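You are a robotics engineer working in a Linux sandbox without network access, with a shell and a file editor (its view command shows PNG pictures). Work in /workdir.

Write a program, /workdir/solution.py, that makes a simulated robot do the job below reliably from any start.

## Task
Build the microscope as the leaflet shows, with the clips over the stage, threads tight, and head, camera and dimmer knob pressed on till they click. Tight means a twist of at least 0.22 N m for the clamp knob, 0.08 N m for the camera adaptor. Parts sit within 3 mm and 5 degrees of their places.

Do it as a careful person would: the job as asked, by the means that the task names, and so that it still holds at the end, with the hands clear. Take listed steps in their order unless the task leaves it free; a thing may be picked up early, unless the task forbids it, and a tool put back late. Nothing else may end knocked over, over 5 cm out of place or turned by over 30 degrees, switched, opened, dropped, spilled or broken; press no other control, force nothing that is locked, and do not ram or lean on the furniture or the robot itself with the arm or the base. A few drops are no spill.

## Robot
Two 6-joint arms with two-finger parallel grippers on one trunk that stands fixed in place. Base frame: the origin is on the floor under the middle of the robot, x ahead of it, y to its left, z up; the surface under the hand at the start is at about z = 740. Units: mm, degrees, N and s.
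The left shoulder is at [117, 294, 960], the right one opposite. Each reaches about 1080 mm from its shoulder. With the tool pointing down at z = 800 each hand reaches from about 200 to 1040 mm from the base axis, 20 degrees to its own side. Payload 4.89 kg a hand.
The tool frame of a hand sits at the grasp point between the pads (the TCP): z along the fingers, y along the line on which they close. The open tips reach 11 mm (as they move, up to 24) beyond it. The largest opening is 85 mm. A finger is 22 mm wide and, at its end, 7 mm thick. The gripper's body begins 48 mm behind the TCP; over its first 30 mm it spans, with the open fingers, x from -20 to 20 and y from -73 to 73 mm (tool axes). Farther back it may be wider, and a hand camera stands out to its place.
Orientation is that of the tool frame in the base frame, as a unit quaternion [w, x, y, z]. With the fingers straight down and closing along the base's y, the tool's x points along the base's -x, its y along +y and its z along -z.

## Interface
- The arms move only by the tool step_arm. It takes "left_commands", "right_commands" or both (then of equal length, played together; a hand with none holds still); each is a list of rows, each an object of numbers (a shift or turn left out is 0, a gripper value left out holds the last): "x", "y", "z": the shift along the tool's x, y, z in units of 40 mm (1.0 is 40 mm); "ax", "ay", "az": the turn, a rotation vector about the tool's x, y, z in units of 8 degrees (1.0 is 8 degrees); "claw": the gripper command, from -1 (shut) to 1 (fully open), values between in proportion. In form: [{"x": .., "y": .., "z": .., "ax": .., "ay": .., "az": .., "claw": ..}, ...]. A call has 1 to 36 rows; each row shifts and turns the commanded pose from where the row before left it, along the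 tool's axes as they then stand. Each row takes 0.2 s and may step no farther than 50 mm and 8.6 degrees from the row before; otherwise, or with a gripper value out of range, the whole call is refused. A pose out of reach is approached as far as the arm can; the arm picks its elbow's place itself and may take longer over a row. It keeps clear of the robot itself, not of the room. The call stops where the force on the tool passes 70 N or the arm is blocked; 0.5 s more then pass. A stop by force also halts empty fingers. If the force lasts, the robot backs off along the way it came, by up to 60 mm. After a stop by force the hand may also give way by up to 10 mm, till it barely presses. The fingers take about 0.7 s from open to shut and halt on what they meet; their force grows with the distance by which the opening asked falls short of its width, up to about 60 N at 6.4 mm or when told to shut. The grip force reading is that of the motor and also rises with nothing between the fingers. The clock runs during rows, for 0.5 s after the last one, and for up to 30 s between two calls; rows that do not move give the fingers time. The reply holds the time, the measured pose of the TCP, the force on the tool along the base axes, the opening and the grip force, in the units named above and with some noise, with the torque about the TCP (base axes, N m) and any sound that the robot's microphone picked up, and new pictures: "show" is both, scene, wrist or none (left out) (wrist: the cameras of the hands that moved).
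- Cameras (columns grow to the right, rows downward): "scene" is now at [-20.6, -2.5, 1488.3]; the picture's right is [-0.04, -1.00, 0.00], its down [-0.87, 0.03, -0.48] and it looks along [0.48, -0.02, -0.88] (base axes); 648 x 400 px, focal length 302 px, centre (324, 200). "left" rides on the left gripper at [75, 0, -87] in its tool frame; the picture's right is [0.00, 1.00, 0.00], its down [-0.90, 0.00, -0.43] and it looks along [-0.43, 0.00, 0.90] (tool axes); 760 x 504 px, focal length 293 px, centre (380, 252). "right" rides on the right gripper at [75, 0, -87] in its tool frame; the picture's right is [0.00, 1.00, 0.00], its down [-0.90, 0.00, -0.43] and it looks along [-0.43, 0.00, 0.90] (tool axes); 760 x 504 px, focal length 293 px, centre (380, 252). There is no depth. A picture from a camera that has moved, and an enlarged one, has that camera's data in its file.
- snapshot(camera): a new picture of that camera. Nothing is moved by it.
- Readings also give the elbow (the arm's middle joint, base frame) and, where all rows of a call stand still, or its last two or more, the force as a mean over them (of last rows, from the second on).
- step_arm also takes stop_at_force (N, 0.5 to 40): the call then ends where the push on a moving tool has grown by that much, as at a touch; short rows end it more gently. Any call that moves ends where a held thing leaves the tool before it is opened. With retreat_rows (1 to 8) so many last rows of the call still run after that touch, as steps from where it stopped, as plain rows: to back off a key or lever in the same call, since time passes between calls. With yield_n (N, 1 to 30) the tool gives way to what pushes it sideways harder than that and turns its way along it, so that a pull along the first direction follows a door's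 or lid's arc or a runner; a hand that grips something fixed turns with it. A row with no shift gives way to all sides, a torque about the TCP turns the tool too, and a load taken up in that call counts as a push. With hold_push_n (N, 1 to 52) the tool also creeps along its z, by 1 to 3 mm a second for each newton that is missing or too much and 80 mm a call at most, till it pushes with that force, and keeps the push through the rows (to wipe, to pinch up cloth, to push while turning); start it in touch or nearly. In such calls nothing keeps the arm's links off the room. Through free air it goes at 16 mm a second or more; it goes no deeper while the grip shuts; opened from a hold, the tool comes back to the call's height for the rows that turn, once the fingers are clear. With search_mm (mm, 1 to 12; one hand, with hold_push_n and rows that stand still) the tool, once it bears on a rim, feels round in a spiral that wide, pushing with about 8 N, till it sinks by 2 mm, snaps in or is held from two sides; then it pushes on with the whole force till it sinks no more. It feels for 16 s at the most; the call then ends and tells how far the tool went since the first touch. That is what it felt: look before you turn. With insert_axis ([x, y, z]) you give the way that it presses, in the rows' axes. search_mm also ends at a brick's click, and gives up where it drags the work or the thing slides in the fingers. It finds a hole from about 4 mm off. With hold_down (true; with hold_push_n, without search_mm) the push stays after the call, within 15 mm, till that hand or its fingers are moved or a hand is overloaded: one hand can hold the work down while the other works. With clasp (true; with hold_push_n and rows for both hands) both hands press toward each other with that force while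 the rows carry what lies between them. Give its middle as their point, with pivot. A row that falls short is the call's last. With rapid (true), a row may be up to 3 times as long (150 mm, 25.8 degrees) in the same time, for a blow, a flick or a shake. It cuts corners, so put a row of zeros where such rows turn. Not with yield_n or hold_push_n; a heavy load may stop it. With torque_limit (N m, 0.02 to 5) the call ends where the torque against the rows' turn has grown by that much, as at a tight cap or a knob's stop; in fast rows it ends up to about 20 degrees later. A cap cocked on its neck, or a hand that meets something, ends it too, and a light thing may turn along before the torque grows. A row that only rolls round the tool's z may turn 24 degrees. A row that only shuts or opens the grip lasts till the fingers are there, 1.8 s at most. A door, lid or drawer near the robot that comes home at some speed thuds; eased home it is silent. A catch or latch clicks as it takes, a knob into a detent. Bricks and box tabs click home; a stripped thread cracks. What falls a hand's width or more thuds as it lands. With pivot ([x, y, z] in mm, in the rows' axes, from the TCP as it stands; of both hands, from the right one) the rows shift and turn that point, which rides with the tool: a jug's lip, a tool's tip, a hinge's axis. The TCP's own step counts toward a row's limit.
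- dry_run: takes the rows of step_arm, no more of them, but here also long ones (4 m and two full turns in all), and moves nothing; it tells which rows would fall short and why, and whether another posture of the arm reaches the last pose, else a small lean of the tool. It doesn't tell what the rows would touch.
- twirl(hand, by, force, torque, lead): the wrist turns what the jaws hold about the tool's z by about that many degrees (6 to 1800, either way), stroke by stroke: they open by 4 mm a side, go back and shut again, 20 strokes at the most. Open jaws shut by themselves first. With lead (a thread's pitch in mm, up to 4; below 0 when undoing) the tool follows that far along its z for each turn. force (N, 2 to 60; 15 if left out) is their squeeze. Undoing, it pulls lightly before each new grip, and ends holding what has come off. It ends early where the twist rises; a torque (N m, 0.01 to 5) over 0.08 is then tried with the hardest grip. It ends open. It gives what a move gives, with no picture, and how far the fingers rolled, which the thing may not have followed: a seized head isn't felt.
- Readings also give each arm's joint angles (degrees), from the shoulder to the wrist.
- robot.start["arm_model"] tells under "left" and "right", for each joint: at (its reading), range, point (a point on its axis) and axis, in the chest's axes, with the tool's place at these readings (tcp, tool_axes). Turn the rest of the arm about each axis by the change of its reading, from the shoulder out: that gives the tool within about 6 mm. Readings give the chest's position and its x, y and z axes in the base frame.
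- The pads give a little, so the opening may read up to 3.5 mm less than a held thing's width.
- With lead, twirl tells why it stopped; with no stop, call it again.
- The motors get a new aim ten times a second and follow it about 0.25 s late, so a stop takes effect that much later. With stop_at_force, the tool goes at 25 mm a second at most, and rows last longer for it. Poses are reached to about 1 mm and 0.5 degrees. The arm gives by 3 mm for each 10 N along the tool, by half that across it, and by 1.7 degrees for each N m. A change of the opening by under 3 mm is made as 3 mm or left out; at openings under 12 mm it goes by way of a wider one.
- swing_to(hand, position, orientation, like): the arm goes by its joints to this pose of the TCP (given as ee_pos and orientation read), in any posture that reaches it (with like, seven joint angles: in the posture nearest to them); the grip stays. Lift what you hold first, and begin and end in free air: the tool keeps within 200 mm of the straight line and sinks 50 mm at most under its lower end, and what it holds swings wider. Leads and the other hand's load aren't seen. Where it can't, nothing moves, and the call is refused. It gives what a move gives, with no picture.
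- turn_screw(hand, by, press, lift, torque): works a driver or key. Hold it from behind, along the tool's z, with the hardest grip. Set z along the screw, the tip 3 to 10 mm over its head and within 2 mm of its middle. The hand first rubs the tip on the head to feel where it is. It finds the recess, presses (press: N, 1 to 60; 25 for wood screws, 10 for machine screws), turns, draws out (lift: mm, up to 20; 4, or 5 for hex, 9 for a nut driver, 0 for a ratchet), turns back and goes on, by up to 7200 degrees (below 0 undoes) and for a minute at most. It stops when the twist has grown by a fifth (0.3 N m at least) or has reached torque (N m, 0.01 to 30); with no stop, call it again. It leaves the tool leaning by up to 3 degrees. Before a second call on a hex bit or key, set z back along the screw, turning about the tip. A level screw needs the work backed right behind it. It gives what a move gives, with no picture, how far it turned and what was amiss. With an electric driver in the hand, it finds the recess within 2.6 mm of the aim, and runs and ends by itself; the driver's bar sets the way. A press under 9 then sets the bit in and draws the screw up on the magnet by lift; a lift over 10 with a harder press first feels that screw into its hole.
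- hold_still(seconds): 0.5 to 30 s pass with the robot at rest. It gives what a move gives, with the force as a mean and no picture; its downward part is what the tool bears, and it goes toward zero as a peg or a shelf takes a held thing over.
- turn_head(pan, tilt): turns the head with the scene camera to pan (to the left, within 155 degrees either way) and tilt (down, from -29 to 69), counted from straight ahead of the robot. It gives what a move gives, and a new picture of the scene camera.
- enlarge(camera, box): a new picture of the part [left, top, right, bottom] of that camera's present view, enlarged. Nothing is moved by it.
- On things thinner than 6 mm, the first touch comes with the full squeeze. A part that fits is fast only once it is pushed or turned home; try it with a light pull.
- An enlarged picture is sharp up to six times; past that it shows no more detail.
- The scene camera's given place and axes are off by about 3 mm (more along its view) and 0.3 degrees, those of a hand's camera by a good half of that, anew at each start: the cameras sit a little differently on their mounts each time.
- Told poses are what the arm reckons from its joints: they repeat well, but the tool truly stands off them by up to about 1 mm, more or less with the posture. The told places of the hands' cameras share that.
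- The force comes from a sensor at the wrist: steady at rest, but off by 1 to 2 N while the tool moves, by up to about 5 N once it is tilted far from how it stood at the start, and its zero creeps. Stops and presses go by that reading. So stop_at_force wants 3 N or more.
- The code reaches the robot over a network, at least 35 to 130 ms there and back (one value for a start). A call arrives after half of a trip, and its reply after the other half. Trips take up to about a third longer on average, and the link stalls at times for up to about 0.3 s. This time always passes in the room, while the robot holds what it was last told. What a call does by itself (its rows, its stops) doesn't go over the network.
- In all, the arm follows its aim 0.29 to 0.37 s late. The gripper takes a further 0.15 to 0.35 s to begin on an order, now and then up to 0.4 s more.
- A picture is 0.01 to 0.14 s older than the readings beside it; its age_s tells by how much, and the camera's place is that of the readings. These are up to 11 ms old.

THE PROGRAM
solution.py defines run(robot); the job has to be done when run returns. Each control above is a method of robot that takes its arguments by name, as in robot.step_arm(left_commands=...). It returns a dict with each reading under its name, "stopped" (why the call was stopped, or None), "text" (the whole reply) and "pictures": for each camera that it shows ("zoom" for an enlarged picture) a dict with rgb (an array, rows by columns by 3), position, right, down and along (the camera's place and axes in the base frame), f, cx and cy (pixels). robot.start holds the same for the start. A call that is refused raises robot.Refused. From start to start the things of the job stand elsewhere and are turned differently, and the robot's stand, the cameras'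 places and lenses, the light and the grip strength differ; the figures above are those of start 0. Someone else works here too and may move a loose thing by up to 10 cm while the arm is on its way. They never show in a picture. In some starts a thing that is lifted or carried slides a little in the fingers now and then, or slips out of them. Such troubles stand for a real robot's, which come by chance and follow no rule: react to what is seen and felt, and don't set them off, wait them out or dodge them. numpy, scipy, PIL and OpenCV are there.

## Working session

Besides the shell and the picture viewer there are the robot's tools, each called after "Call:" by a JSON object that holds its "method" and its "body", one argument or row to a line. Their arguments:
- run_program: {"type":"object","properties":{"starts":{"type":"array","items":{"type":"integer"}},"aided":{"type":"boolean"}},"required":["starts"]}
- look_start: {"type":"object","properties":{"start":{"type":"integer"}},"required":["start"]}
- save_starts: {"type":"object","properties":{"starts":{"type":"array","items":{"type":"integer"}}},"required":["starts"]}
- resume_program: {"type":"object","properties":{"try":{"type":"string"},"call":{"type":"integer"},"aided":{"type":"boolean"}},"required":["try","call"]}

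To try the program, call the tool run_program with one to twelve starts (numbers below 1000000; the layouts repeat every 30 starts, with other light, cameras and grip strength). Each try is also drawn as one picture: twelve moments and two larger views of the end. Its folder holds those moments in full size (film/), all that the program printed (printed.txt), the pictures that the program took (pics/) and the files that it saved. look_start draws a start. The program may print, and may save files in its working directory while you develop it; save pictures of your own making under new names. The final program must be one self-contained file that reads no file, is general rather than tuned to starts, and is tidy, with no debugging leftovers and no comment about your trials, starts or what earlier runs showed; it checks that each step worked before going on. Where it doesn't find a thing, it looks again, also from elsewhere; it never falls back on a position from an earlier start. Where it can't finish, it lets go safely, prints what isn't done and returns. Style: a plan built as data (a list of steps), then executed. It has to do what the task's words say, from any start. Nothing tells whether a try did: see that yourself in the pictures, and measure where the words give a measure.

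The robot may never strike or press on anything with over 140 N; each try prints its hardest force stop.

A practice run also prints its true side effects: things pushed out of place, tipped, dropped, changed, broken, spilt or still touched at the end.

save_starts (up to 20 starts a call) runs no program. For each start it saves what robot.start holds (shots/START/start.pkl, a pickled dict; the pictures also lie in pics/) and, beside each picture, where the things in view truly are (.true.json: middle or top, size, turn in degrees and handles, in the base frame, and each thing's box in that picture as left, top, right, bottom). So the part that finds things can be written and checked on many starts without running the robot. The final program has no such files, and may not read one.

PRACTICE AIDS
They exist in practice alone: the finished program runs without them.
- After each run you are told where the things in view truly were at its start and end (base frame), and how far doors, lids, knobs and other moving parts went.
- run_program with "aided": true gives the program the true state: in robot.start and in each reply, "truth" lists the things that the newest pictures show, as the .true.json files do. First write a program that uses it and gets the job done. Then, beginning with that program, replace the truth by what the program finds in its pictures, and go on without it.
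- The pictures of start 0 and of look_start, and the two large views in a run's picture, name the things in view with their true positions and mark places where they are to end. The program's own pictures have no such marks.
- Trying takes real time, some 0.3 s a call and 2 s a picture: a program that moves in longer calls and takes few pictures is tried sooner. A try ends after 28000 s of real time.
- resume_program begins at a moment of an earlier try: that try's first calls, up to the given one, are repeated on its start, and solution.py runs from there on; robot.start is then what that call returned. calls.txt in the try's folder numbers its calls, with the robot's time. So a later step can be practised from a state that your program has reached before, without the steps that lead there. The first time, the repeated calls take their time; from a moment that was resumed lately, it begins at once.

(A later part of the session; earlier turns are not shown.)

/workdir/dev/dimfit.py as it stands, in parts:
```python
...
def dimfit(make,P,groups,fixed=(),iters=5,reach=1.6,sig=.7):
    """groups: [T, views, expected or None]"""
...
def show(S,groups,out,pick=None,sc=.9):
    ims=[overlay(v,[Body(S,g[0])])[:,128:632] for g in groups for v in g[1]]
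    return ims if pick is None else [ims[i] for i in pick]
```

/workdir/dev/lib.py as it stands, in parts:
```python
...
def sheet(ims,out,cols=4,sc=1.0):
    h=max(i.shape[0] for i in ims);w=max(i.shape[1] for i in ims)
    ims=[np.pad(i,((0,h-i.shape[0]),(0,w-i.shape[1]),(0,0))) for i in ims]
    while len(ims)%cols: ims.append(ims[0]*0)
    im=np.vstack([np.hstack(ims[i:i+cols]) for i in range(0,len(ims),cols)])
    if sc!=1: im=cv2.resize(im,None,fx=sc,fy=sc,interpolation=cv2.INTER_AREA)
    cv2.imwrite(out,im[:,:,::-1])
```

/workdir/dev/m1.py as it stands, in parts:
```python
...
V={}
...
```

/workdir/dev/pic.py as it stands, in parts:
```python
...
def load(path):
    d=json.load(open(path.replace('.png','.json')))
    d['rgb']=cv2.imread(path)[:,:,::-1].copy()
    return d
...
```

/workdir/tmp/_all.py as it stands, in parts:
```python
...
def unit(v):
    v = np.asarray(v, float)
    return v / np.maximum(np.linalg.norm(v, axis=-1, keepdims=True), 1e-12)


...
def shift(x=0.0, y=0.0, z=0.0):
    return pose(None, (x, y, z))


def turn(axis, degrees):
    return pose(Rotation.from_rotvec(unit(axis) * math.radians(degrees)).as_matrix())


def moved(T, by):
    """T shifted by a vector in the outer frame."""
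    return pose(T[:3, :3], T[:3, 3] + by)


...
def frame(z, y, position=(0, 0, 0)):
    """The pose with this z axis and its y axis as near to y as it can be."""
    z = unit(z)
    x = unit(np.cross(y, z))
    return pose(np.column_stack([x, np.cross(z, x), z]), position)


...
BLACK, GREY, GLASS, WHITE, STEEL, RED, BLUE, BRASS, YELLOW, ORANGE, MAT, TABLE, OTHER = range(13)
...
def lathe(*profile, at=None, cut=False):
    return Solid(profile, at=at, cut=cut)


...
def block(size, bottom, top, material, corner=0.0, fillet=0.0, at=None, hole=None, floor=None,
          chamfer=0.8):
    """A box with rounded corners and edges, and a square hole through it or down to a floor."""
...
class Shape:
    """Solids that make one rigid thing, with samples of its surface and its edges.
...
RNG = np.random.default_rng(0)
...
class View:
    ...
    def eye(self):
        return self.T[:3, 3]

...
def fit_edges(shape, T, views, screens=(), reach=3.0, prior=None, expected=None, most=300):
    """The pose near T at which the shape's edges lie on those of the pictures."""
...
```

```bash
cd /workdir; cat solution.py; ls dev runs tmp; cat dev/lib.py dev/m1.py dev/dimfit.py
```

```text
import itertools
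import math
from dataclasses import dataclass, field

import cv2
import numpy as np
from scipy import ndimage
from scipy.spatial import ConvexHull, cKDTree
from scipy.spatial.transform import Rotation

# ---------------------------------------------------------------------------
# Geometry: poses are 4 x 4 matrices, lengths mm, angles degrees
# ---------------------------------------------------------------------------

X, Y, Z = np.eye(3)


def unit(v):
    v = np.asarray(v, float)
    return v / np.maximum(np.linalg.norm(v, axis=-1, keepdims=True), 1e-12)


def pose(rotation=None, position=(0, 0, 0)):
    T = np.eye(4)
    if rotation is not None:
        T[:3, :3] = rotation
    T[:3, 3] = position
    return T


def shift(x=0.0, y=0.0, z=0.0):
    return pose(None, (x, y, z))


def turn(axis, degrees):
    return pose(Rotation.from_rotvec(unit(axis) * math.radians(degrees)).as_matrix())


def moved(T, by):
    """T shifted by a vector in the outer frame."""
    return pose(T[:3, :3], T[:3, 3] + by)


def turned(T, rotation, about):
    """T turned in the outer frame about a point."""
    R = rotation[:3, :3]
    return pose(R @ T[:3, :3], R @ (T[:3, 3] - about) + about)


def inverse(T):
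    return pose(T[:3, :3].T, -T[:3, :3].T @ T[:3, 3])


def apply(T, points):
    """Points through one pose, or through a stack of poses."""
    points = np.asarray(points, float)
    if T.ndim == 2:
        return points @ T[:3, :3].T + T[:3, 3]
    return points @ T[:, :3, :3].transpose(0, 2, 1) + T[:, None, :3, 3]


def rotvec(R):
    return Rotation.from_matrix(R[..., :3, :3]).as_rotvec(degrees=True)


def angle(a, b):
    return math.degrees(math.acos(np.clip(unit(a) @ unit(b), -1, 1)))


def align(a, b):
    """The smallest turn that takes direction a to direction b."""
    axis = np.cross(unit(a), unit(b))
    if np.linalg.norm(axis) < 1e-9:
        axis = np.cross(a, X if abs(unit(a)[0]) < 0.9 else Y)
    return turn(axis, angle(a, b))


def heading(v):
    return math.degrees(math.atan2(v[1], v[0]))


def bearing(degrees):
    return np.array([math.cos(math.radians(degrees)), math.sin(math.radians(degrees)), 0.0])


def wrap(degrees, period=360.0):
    return (degrees + period / 2) % period - period / 2


def gap(A, B):
    """Distance and angle between two poses."""
    return (float(np.linalg.norm(A[:3, 3] - B[:3, 3])),
            float(np.linalg.norm(rotvec(A[:3, :3].T @ B[:3, :3]))))


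def frame(z, y, position=(0, 0, 0)):
    """The pose with this z axis and its y axis as near to y as it can be."""
    z = unit(z)
    x = unit(np.cross(y, z))
    return pose(np.column_stack([x, np.cross(z, x), z]), position)


def between(A, B, fractions):
    """Poses on the straight way from A to B."""
    s = np.asarray(fractions, float)[:, None]
    out = np.tile(np.eye(4), (len(s), 1, 1))
    out[:, :3, 3] = A[:3, 3] + s * (B[:3, 3] - A[:3, 3])
    way = rotvec(A[:3, :3].T @ B[:3, :3])
    out[:, :3, :3] = A[:3, :3] @ Rotation.from_rotvec(s * way, degrees=True).as_matrix()
    return out


def tool(r,h):
    q=r[h+"_orientation"]; return pose(Rotation.from_quat([q[1],q[2],q[3],q[0]]).as_matrix(), r[h+"_ee_pos"])
class A:
    def __init__(s,robot,h):
        s.robot=robot;s.h=h;s.aim=tool(robot.start,h);s.now=s.aim.copy();s.r=robot.start
    def rows(s,poses):
        out=[]
        for P in poses:
            D=inverse(s.aim)@P;w=rotvec(D)/8;d=D[:3,3]/40
            out.append(dict(x=d[0],y=d[1],z=d[2],ax=w[0],ay=w[1],az=w[2]));s.aim=P
        return [{k:float(v) for k,v in o.items()} for o in out]
    def go(s,*Ts,claw=None,step=45,**kw):
        if gap(s.aim,s.now)[0]>2.5: s.aim=s.now.copy()
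        P=[];cur=s.aim
        for T in Ts:
            d,a=gap(cur,T);n=max(1,math.ceil(max(d/step,a/8.3)));P+=list(between(cur,T,np.arange(1,n+1)/n));cur=T
        rows=s.rows(P)
        if claw is not None: rows[0]["claw"]=claw; rows+=[{}]*3
        for i in range(0,len(rows),36):
            r=s.robot.step_arm(**{s.h+"_commands":rows[i:i+36]},**kw);s.r=r;s.now=tool(r,s.h)
            if r["stopped"]:
                print("stopped",r["stopped"]);s.aim=s.now.copy();break
        return r
    def grip(s,w,n=6):
        r=s.robot.step_arm(**{s.h+'_commands':[{'claw':w/42.5-1}]+[{}]*n});s.r=r;s.now=tool(r,s.h);return r[s.h+'_opening'],r[s.h+'_gripper_force']
    def err(s): return np.round(s.now[:3,3]-s.aim[:3,3],2),np.round(rotvec(s.now[:3,:3]@s.aim[:3,:3].T),2)
    def zoom(s,pt,size):
        T=s.now@CAM;c=apply(inverse(T),pt);f=s.robot.start["pictures"][s.h]["f"]
        u=380+f*c[0]/c[2];v=252+f*c[1]/c[2];hh=max(f*size/c[2]/2,42);hw=hh*760/504
        return s.robot.enlarge(camera=s.h,box=[float(max(0,u-hw)),float(max(0,v-hh)),float(min(760,u+hw)),float(min(504,v+hh))])
CAM=pose(np.array([[0,1,0],[-.9026,0,-.4304],[-.4304,0,.9026]]).T,(75,0,-87))
def down(yaw,pos=(0,0,0)): return frame(-Z,bearing(yaw+90),pos)
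def view(pt,yaw,tilt,dist,off=12):
    """tool pose: camera looks at pt; tool leaning by tilt (towards horizontal)"""
    T=down(yaw)@turn(Y,-tilt)
    C=T@CAM; d=C[:3,2]*math.cos(math.radians(off))-C[:3,1]*math.sin(math.radians(off))
    return moved(T,np.array(pt)-d*dist-C[:3,3])
import pickle
def reach(w): return 11+math.sqrt(57.5**2-(w/2-5.7)**2)-44
def run(robot):
    L=A(robot,"left");R=A(robot,"right");log=[];f=open("log.txt","w")
    P=np.array([420,0,1060.])
    def show(H,C,sg,name,xy,yaw,w,tip,size,dz):
        G=down(yaw,(xy[0],xy[1],tip+reach(w)))
        up=moved(G,[0,0,1000-G[2,3]])
        H.go(up,claw=min(85,w+14)/42.5-1);H.go(moved(G,[0,0,20]));H.go(G,step=10)
        o=H.grip(max(0,w-8));print(name,o,H.r[H.h+"_force"],file=f)
        H.go(moved(G,[0,0,20]),step=8);H.go(up)
        for roll,tilt in ((0,38),(90,38),(0,95)):
            T=turned(down(roll,P),turn(X,-sg*tilt),P)
            H.go(T);pt=apply(H.now,[0,0,dz])
            r=C.zoom(pt,size);log.append((name,r["pictures"]["zoom"],H.now,C.now))
        print(name,H.r[H.h+"_opening"],H.r[H.h+"_force"],file=f)
        H.go(down(0,P),up,moved(G,[0,0,15]));H.go(moved(G,[0,0,1]),step=5);H.grip(min(85,w+14));H.go(up)
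    R.go(down(0,(400,-300,1150)));R.go(view(P+[0,0,-5],90,34,230,8))
    L.go(down(0,(420,250,1060)))
    for w in (85,50,20):
      L.grip(w)
      for roll in (0,90):
        T=turned(down(roll,P),turn(X,-38),P);L.go(T);r=robot.snapshot(camera="right");log.append(("grip",r["pictures"]["right"],L.now,R.now))
        if roll==0: r=robot.snapshot(camera="left");log.append(("own",r["pictures"]["left"],L.now,L.now))
    L.go(down(0,P))
    for a in [("plate",(235,138),0,56,756,80,10),("long",(256,37),-7,34,778,70,25),("ring",(520.5,230),90,34,768,180,10),("zoom",(339,186),23-90,54,808,110,35),("knob",(348,334),0,36,757,60,15)]:
        show(L,R,1,*a)
    L.go(down(0,(400,300,1150)));R.go(down(0,(400,-300,1150)));L.go(view(P+[0,0,-5],-90,34,230,8))
    for a in [("tube",(595,-197),90,28,778,60,28),("piece",(355,-93),0,26,777,60,28),("cup",(434,-231),0,35,760,55,20),("dimmer",(600,-149),90,20,758,45,20),("head",(524,-139),0,42,778,130,25),("camera",(411,-88),90,36,774,65,25)]:
        show(R,L,-1,*a)
    pickle.dump(log,open("log.pkl","wb"))
dev:
dimfit.py
e1.py
lib.py
m1.py
pic.py
rect.py
show1.py
show2.py
t.py
x.py

runs:
002_start1
003_start0
004_start1
004_start2
004_start3
004_start4
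004_start5
004_start6
005_start0
006_start0

tmp:
_all.py
a.png
b.png
mounts0.pkl
import glob,pickle,json,time,sys,os
_src=''.join(open(f).read() for f in sorted(glob.glob('/workdir/src/*.py')))
open('/workdir/tmp/_all.py','w').write(_src)
exec(compile(_src,'/workdir/tmp/_all.py','exec'))
np.set_printoptions(precision=2,suppress=True,linewidth=170)
def overlay(view,bodies,screens=(),color=(255,0,255),most=900,gamma=.75,im=None):
    if im is None: im=(255*(view.rgb/255.)**gamma).astype('u1')
    tones=view.toned()
    for b in bodies:
        t=Trace(b,view,tones,[s for s in screens if s is not b],1,most)
        if t.count:
            for p in view.project(apply(b.T,t.local))[0]:
                cv2.circle(im,(int(p[0]*16),int(p[1]*16)),14,color,-1,cv2.LINE_AA,4)
    return im
def sheet(ims,out,cols=4,sc=1.0):
    h=max(i.shape[0] for i in ims);w=max(i.shape[1] for i in ims)
    ims=[np.pad(i,((0,h-i.shape[0]),(0,w-i.shape[1]),(0,0))) for i in ims]
    while len(ims)%cols: ims.append(ims[0]*0)
    im=np.vstack([np.hstack(ims[i:i+cols]) for i in range(0,len(ims),cols)])
    if sc!=1: im=cv2.resize(im,None,fx=sc,fy=sc,interpolation=cv2.INTER_AREA)
    cv2.imwrite(out,im[:,:,::-1])
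exec(open('/workdir/dev/lib.py').read())
log=pickle.load(open('/workdir/runs/005_start0/log.pkl','rb'))
CL,CR=Camera('left'),Camera('right')
LEFT={"plate","clip","clipB","long","short","ring","focus","washer","zoom","knob","holder"}
V={}
for n,p,_ in log: V.setdefault(n,[]).append(View(p,CL if n in LEFT else CR))
def at(name,mid,yaw=0,R=None):
    T=turn(Z,yaw)@(np.eye(4) if R is None else R); return Body(KIT[name],moved(T,np.array(mid)-apply(T,KIT[name].middle)))
B=dict(plate=at('stage plate',(235,138,756)),long=at('long spacer',(256,37,770),83),short=at('short spacer',(363,282,758),93),ring=at('ring light',(467,230,764)),
 focus=at('focus arm',(468,303,768)),zoom=at('zoom body',(335,184,787),-67),knob=at('clamp knob',(348,336,760.5)),
 tube=at('eye tube',(595,-197,769)),piece=at('eyepiece',(355,-93,768.5)),cup=at('eye cup',(434,-231,759)),dimmer=at('dimmer knob',(600,-149,757.5)),camera=at('camera',(411,-89,769)),
 head=Body(KIT['head'],shift(510,-140,752)),stage=Body(KIT['base'],shift(394,25,750)))
exec(open('/workdir/dev/m1.py').read())
CL.mount,CR.mount=pickle.load(open('/workdir/tmp/mounts0.pkl','rb'))
log6=pickle.load(open('/workdir/runs/006_start0/log.pkl','rb'))
HELD=dict(plate=(55.5,756,0),long=(33.9,778,0),ring=(33.9,768,0),zoom=(54.3,808,0),knob=(33.3,757,0),tube=(26.7,778,0),piece=(25.5,777,0),dimmer=(20.1,758,0),head=(39.9,778,0),camera=(35.7,774,0))
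def held(n,shape,G=None):
    w,tip,_=HELD[n];out=[]
    for m,p,H,_ in log6:
        if m==n:
            v=View(p,CR if n in LEFT else CL,hand_parts(w,H))
            T=H@(G if G is not None else shift(z=tip_reach(w)+tip-750)@turn(Y,180))
            f=max((fit_edges(shape,moved(T,RNG.normal(size=3)*1.2*(i>0)),[v],reach=4,prior=slack(1,1.5),expected=T) for i in range(6)),key=lambda f:f.support)
            out.append([f.T,[v],T])
    return out
def dimfit(make,P,groups,fixed=(),iters=5,reach=1.6,sig=.7):
    """groups: [T, views, expected or None]"""
    P=dict(P);P0=dict(P);keys=[k for k in P if k not in fixed]
    tones={id(v):v.toned() for g in groups for v in g[1]}
    for it,blur in enumerate(np.geomspace(reach/2,.1,iters)):
        S=make(**P);D=[cKDTree(make(**{**P,k:P[k]+.1}).edges) for k in keys]
        n=len(keys)+6*len(groups);H=np.eye(n)*1e-3;gv=np.zeros(n);sup=[]
        for i,k in enumerate(keys): H[i,i]+=1/sig**2; gv[i]-=(P[k]-P0[k])/sig**2
        for gi,g in enumerate(groups):
            pr=slack(1.5,3) if g[2] is not None else None
            g[0]=fit_edges(S,g[0],g[1],reach=max(2*blur,.5),prior=pr,expected=g[2],most=500).T
            b=len(keys)+6*gi;mid=apply(g[0],S.middle)
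            if pr is not None: H[b:b+6,b:b+6]+=pr
            for v in g[1]:
                t=Trace(Body(S,g[0]),v,tones[id(v)],[],2*blur+.4,900)
                if t.count<10: continue
                miss,bel,pts,nor=t.match(g[0],blur);sup.append(t.match(g[0],.2)[1].mean())
                J=np.zeros((len(miss),n));J[:,b:b+6]=np.column_stack([nor,np.cross(pts-mid,nor)])
                for i,tree in enumerate(D):
                    d=(tree.data[tree.query(t.local)[1]]-t.local)/.1
                    d[np.linalg.norm(d,axis=1)>2.5]=0
                    J[:,i]=((d@g[0][:3,:3].T)*nor).sum(1)
                w=bel/(bel+.15)/(6*(blur**2+.02));H+=(J.T*w)@J;gv+=J.T@(w*miss)
        st=np.linalg.solve(H,gv);sd=np.sqrt(np.diag(np.linalg.inv(H)))
        for i,k in enumerate(keys): P[k]+=float(np.clip(1.4*st[i],-1,1))
    print(' '.join(f"{k}={P[k]:.2f}{'?' if sd[i]>.2 else ''}" for i,k in enumerate(keys)),'| sup',round(float(np.mean(sup)),2),'org',groups[0][0][:3,3],rotvec(align(Z,groups[0][0][:3,2])))
    return make(**P),P
def show(S,groups,out,pick=None,sc=.9):
    ims=[overlay(v,[Body(S,g[0])])[:,128:632] for g in groups for v in g[1]]
    return ims if pick is None else [ims[i] for i in pick]
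```

View /workdir/start0/pics/000_scene.png

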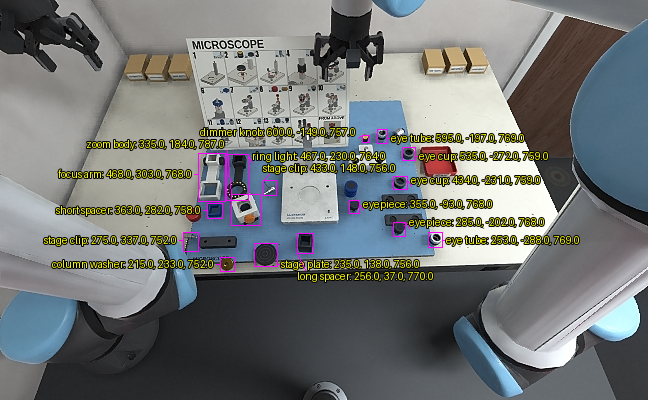

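```bash
cd /workdir; cat > dev/t.py <<'E'
exec(open('/workdir/dev/m1.py').read())
print({k:len(v) for k,v in V.items()})
sheet([v.rgb for v in V['leaf']],'tmp/a.png',2)
sheet([v.rgb[:,128:632] for n in ('clip','clipB','adaptor','washer') for v in V[n]],'tmp/b.png',4,.8)
E
python dev/t.py; ls runs/003_start0 runs/003_start0/pics runs/002_start1/pics| head -80
```

```text
{'plate': 3, 'clip': 4, 'clipB': 3, 'long': 3, 'short': 4, 'ring': 4, 'focus': 4, 'washer': 3, 'zoom': 4, 'knob': 4, 'holder': 3, 'tube': 4, 'piece': 4, 'cup': 4, 'dimmer': 4, 'head': 4, 'adaptor': 4, 'camera': 4, 'holders': 4, 'pin': 4, 'stage': 4, 'base': 2, 'column': 3, 'leaf': 3}
runs/002_start1/pics:
000_left.json
000_left.png
000_right.json
000_right.png
000_scene.json
000_scene.png

runs/003_start0:
calls.txt
film
film.png
pics
printed.txt
solution.py

runs/003_start0/pics:
000_left.json
000_left.png
000_right.json
000_right.png
000_scene.json
000_scene.png
002_zoom.json
002_zoom.png
003_zoom.json
003_zoom.png
004_zoom.json
004_zoom.png
005_zoom.json
005_zoom.png
006_zoom.json
006_zoom.png
007_zoom.json
007_zoom.png
008_zoom.json
008_zoom.png
009_zoom.json
009_zoom.png
010_zoom.json
010_zoom.png
011_zoom.json
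011_zoom.png
012_zoom.json
012_zoom.png
013_zoom.json
013_zoom.png
014_zoom.json
014_zoom.png
```

View /workdir/tmp/a.png

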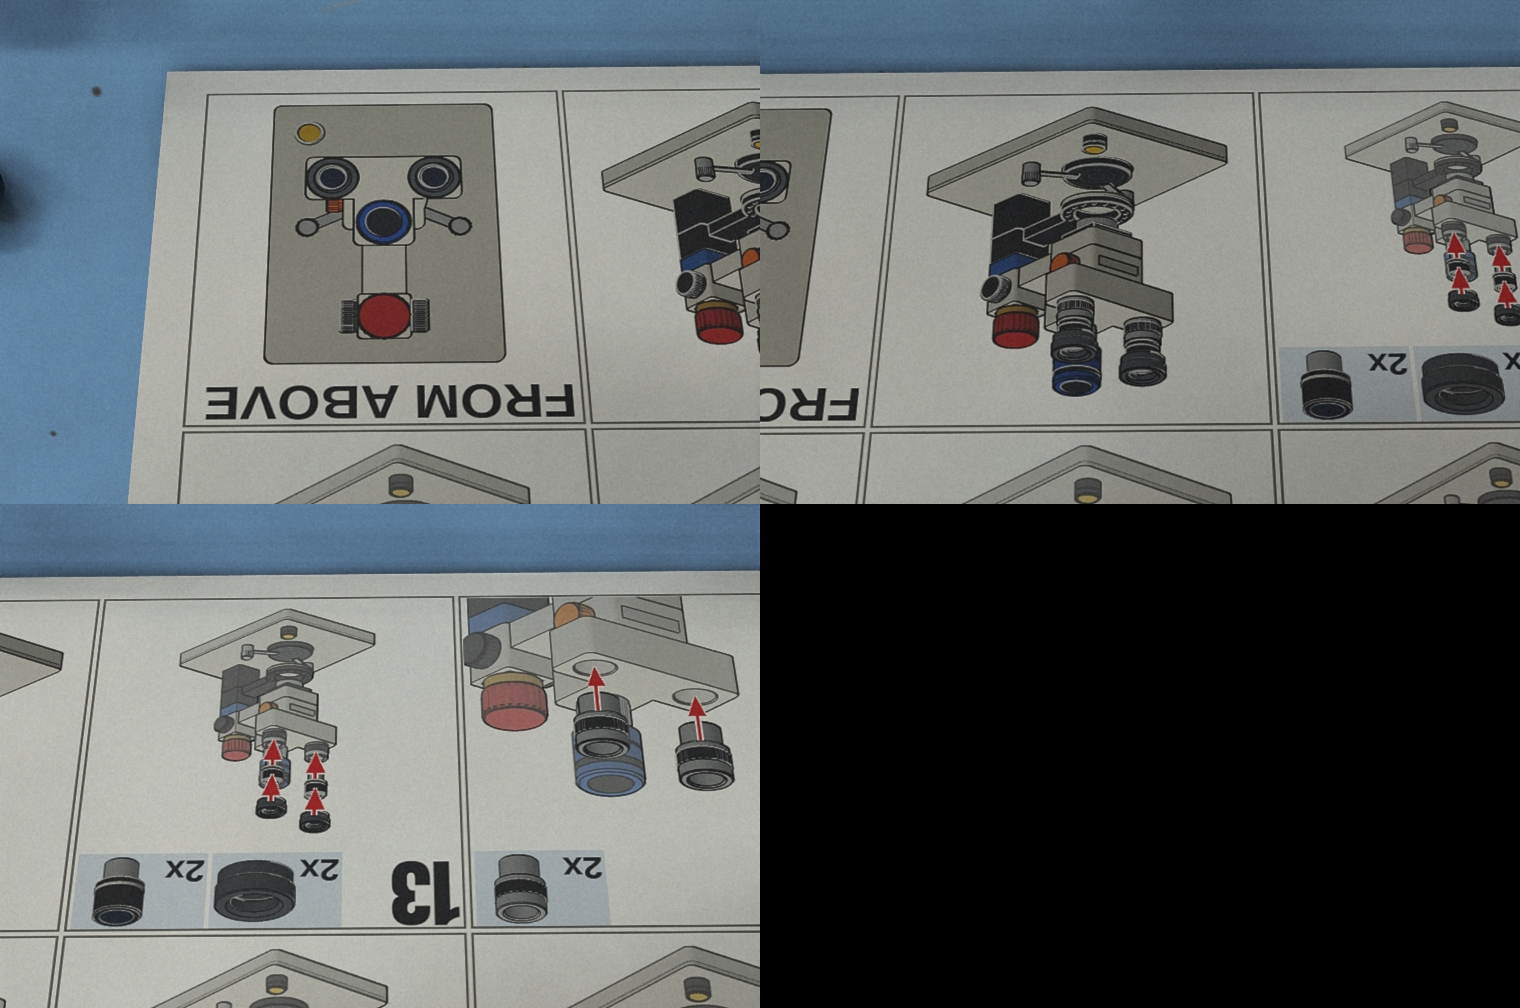

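View /workdir/tmp/b.png

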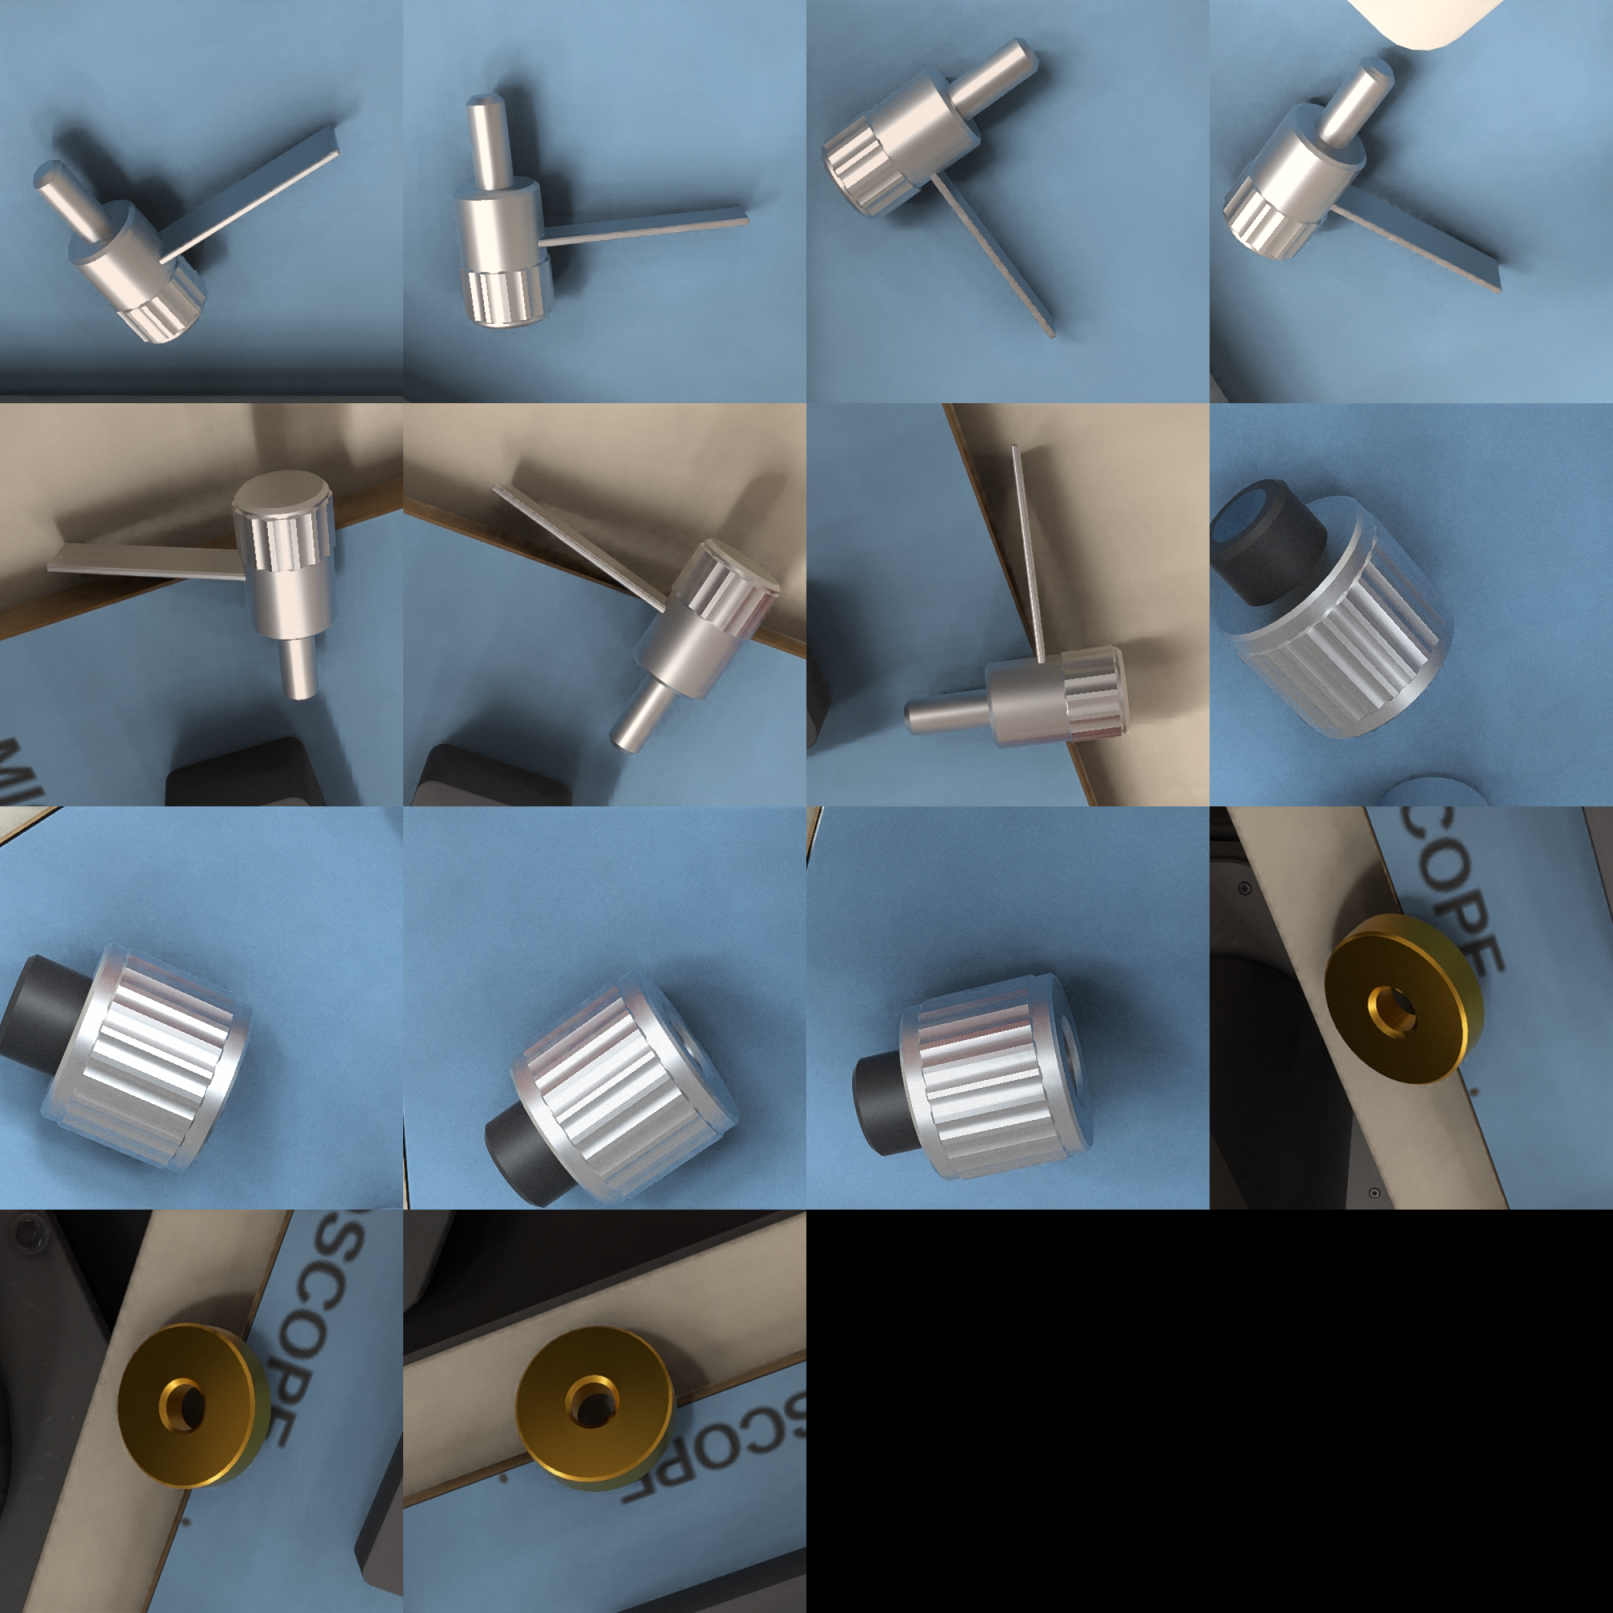

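```bash
cd /workdir; cat > dev/t.py <<'E'
exec(open('/workdir/dev/dimfit.py').read())
def tri(vs,pxs):
    A=np.zeros((3,3));b=np.zeros(3)
    for v,p in zip(vs,pxs):
        d=unit(v.T[:3,:3]@np.array([*(np.array(p)-v.centre)/v.f,1]));M=np.eye(3)-np.outer(d,d);A+=M;b+=M@v.eye
    return np.linalg.solve(A,b)
def px(i,x,y): return ((x-403.2*(i%4))/.8+128,(y-403.2*(i//4))/.8)
vs=V['clip']
tip=tri(vs,[px(0,48,175),px(1,484,102),px(2,1022,53),px(3,1377,73)])
bl=tri(vs,[px(0,339,151),px(1,748,220),px(2,1054,335),px(3,1499,289)])
root=tri(vs,[px(0,162,261),px(1,540,243),px(2,933,175),px(3,1334,208)])
print(tip,bl,root)
x=unit(bl-root);z=root-tip;z=unit(z-(z@x)*x);
T=frame(z,np.cross(z,x),tip)
def clip(rp=3,hp=14,rb=7,hk=26.5,rk=7.3,H=36,zb=22,xb=40,wb=9,tb=1.2,sl=4,c=.7,c2=1):
    return Shape("c",[lathe((0,0,STEEL),(rp-c,0),(rp,c),(rp,hp),(rb-.5,hp),(rb,hp+.5),(rb,hk,WHITE),(rk,hk+.1),(rk,H-c2),(rk-c2,H),(0,H)),
            block((xb-4, wb), -tb/2, tb/2, STEEL, at=shift(0,0,zb)@turn(Y,sl)@shift(xb/2+2))],spacing=1.2)
import inspect
def defaults(f): return {k:v.default for k,v in inspect.signature(f).parameters.items()}
S=clip(zb=23.5)
f=max((fit_edges(S,moved(T,RNG.normal(size=3)*1.5)@turn(RNG.normal(size=3),4),vs,reach=5) for i in range(10)),key=lambda f:f.support);print(f.support)
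vb=V['clipB']
tip=tri(vb,[px(4,300,693),px(5,624,742),px(6,908,718)]);bl=tri(vb,[px(4,48,568),px(5,492,489),px(6,1016,446)]);root=tri(vb,[px(4,245,578),px(5,662,611),px(6,1042,660)])
x=unit(bl-root);z=root-tip;z=unit(z-(z@x)*x);T=frame(z,np.cross(z,x),tip)
f2=max((fit_edges(S,moved(T,RNG.normal(size=3)*1.5)@turn(RNG.normal(size=3),4),vb,reach=5) for i in range(10)),key=lambda f:f.support);print(f2.support)
G=[[f.T,vs,None],[f2.T,vb,None]]
P=defaults(clip);P['zb']=23.5
S,P=dimfit(clip,P,G,reach=3,iters=8,sig=1.5)
S,P=dimfit(clip,P,G)
print(G[0][0],G[1][0])
ims=show(S,G,None)
va=V['adaptor']
a=tri(va,[px(7,1249,513),px(8,15,1005),px(9,512,1170),px(10,868,1102)]);b=tri([va[2],va[3]],[px(9,690,1045),px(10,1068,1057)]);print(a,b,np.linalg.norm(a-b))
def ad(r=15,h=26,rs=8,H=37,c=1,k0=3,k1=23,rb=5.8,cs=1,rl=5):
    return Shape('a',[lathe((0,12,STEEL),(rb,12),(rb,.8),(rb+.8,0),(r-c,0),(r,c),(r,k0,WHITE),(r,k1,STEEL),(r,h-c),(r-c,h),(rs,h,BLACK),(rs,H-cs),(rs-cs,H),(rl,H,GLASS),(0,H))],0)
S=ad();T=frame(a-b,Z,b)
f=max((fit_edges(S,moved(T,RNG.normal(size=3)*1.5)@turn(RNG.normal(size=3),4),va,reach=5) for i in range(10)),key=lambda f:f.support);print(f.support)
G=[[f.T,va,None]]
S,P=dimfit(ad,defaults(ad),G,reach=3,iters=8,sig=1.5);S,P=dimfit(ad,P,G);print(G[0][0])
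ims+=show(S,G,None)
def wa(r=16,h=8,ri=4.4,c=.8,ci=1): return Shape('w',[lathe((ri+ci,0,BRASS),(r-c,0),(r,c),(r,h-c),(r-c,h),(ri+ci,h),(ri,h-ci),(ri,ci))],0)
S=wa();vw=V['washer']
f=max((fit_edges(S,shift(215,233,752)@turn(Y,-15)@turn(RNG.normal(size=3),6)@shift(z=-4),vw,reach=5) for i in range(10)),key=lambda f:f.support);print(f.support)
G=[[f.T,vw,None]]
S,P=dimfit(wa,defaults(wa),G);ims+=show(S,G,None)
sheet(ims,'tmp/b.png',5,.7)
E
python dev/t.py
```

```text
[410.21 152.05 756.11] [455.52 156.99 756.46] [428.   137.96 759.81]
0.3340546720755486
0.4228501155879475
rp=3.03 hp=14.07 rb=6.98 hk=26.31 rk=7.18 H=35.26? zb=23.63 xb=39.89 wb=9.24 tb=0.48 sl=0.83 c=0.92 c2=-0.04? | sup 0.38 org [409.57 153.23 756.31] [74.79 51.47  0.  ]
rp=3.01 hp=14.05 rb=6.98 hk=26.26 rk=7.21 H=35.25? zb=23.37 xb=39.84 wb=8.56 tb=-0.00 sl=0.82 c=0.96 c2=0.02? | sup 0.38 org [409.48 153.14 756.23] [73.8  52.12  0.  ]
[[  0.81   0.08   0.58 409.48]
 [  0.57   0.05  -0.82 153.14]
 [ -0.09   1.    -0.01 756.23]
 [  0.     0.     0.     1.  ]] [[ -0.91  -0.35   0.21 286.66]
 [  0.2    0.08   0.98 316.29]
 [ -0.36   0.93  -0.   755.57]
 [  0.     0.     0.     1.  ]]
[ 621.95 -270.33  763.54] [ 603.56 -242.84  761.73] 33.12472617346299
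0.2653599332452081
r=14.01 h=24.04 rs=8.00 H=34.12 c=0.60 k0=1.49? k1=20.75 rb=6.16? cs=1.06 rl=5.02 | sup 0.49 org [ 602.37 -242.98  763.9 ] [73.38 52.06  0.  ]
r=13.90 h=23.86 rs=8.05 H=33.95 c=0.22 k0=0.30 k1=20.43 rb=6.04? cs=1.07 rl=5.09 | sup 0.47 org [ 602.34 -243.13  764.07] [73.56 53.08  0.  ]
[[   0.8    -0.14    0.59  602.34]
 [   0.57   -0.11   -0.81 -243.13]
 [   0.18    0.98   -0.01  764.07]
 [   0.      0.      0.      1.  ]]
0.5883207981032572
r=15.76 h=8.13 ri=4.46 c=0.29 ci=1.08 | sup 0.47 org [217.04 232.41 747.56] [  0.85 -32.48   0.  ]
```

View /workdir/tmp/b.png

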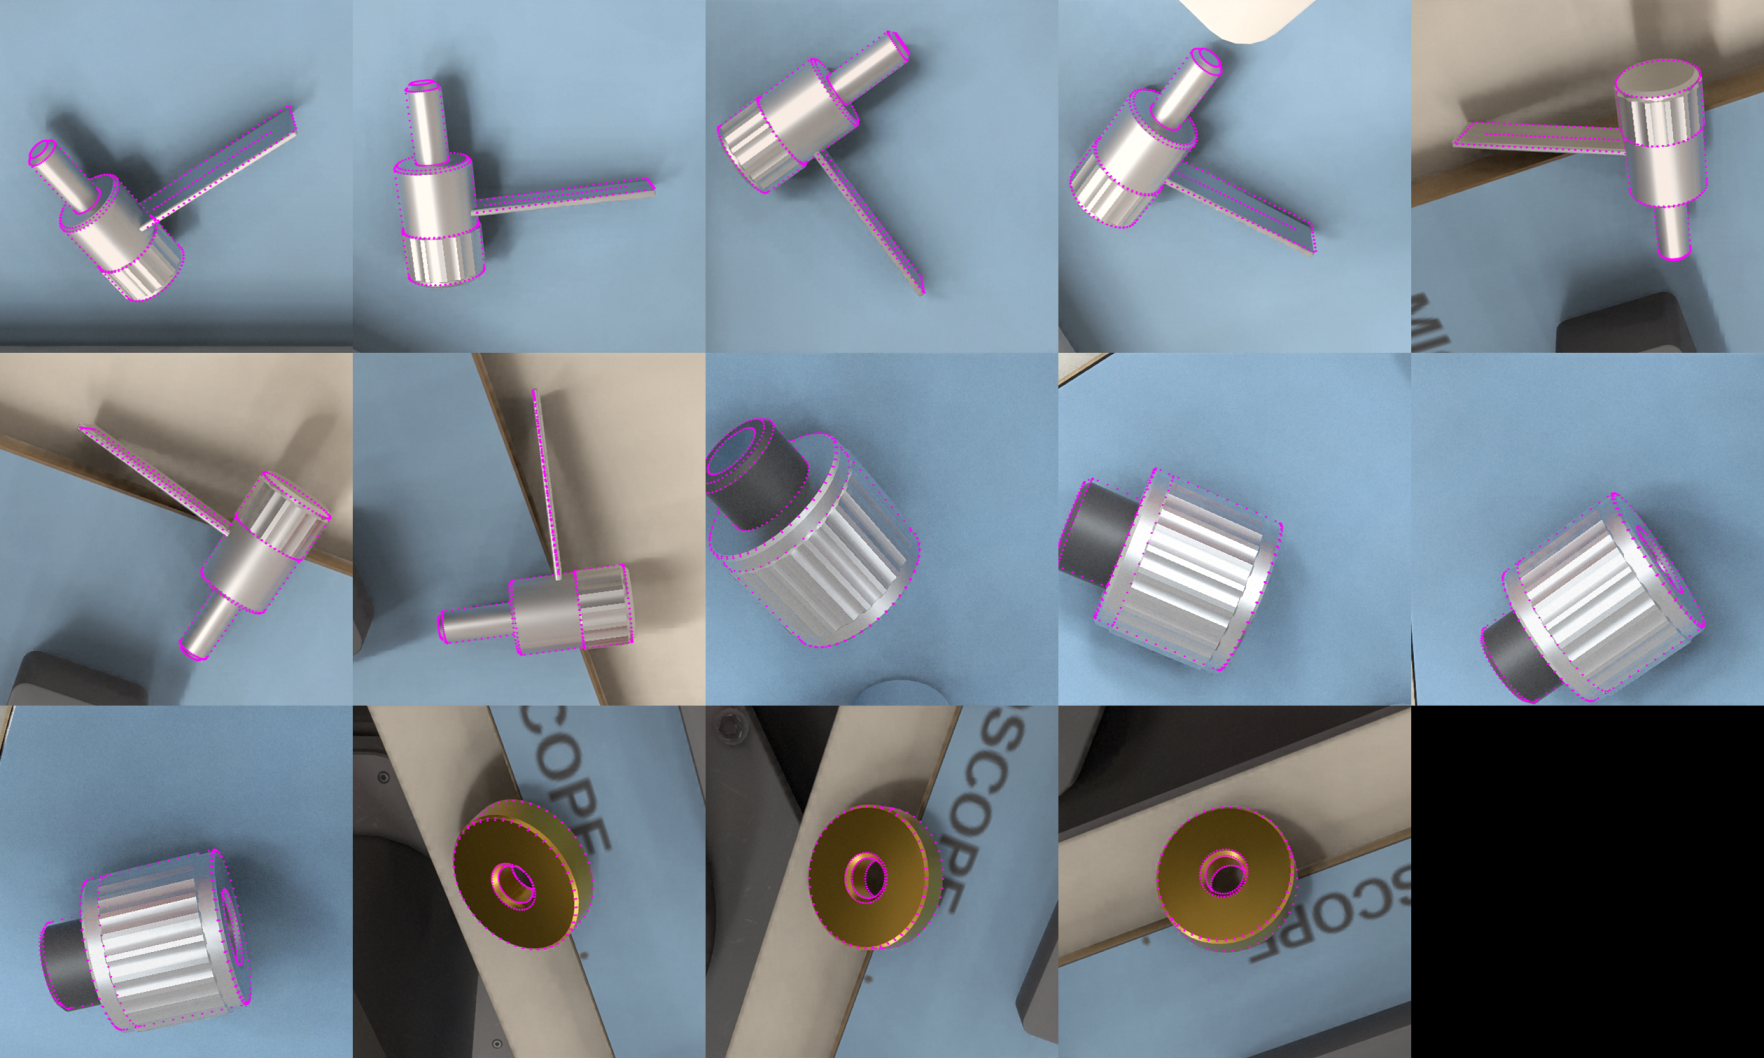

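```bash
cd /workdir; cat > dev/t.py <<'E'
exec(open('/workdir/dev/m1.py').read())
sheet([v.rgb for n in ('holder','holders','stage','base','column','head') for v in V[n][:3]][:18],'tmp/a.png',4,.6)
ims=[]
for s in range(1,13):
    p=pickle.load(open(f'/workdir/shots/{s}/start.pkl','rb'))['pictures']['scene']['rgb']
    ims.append(cv2.resize(p[60:300,110:540],None,fx=1.4,fy=1.4,interpolation=cv2.INTER_CUBIC))
sheet(ims,'tmp/b.png',3)
E
python dev/t.py
```

```text
(no output)
```

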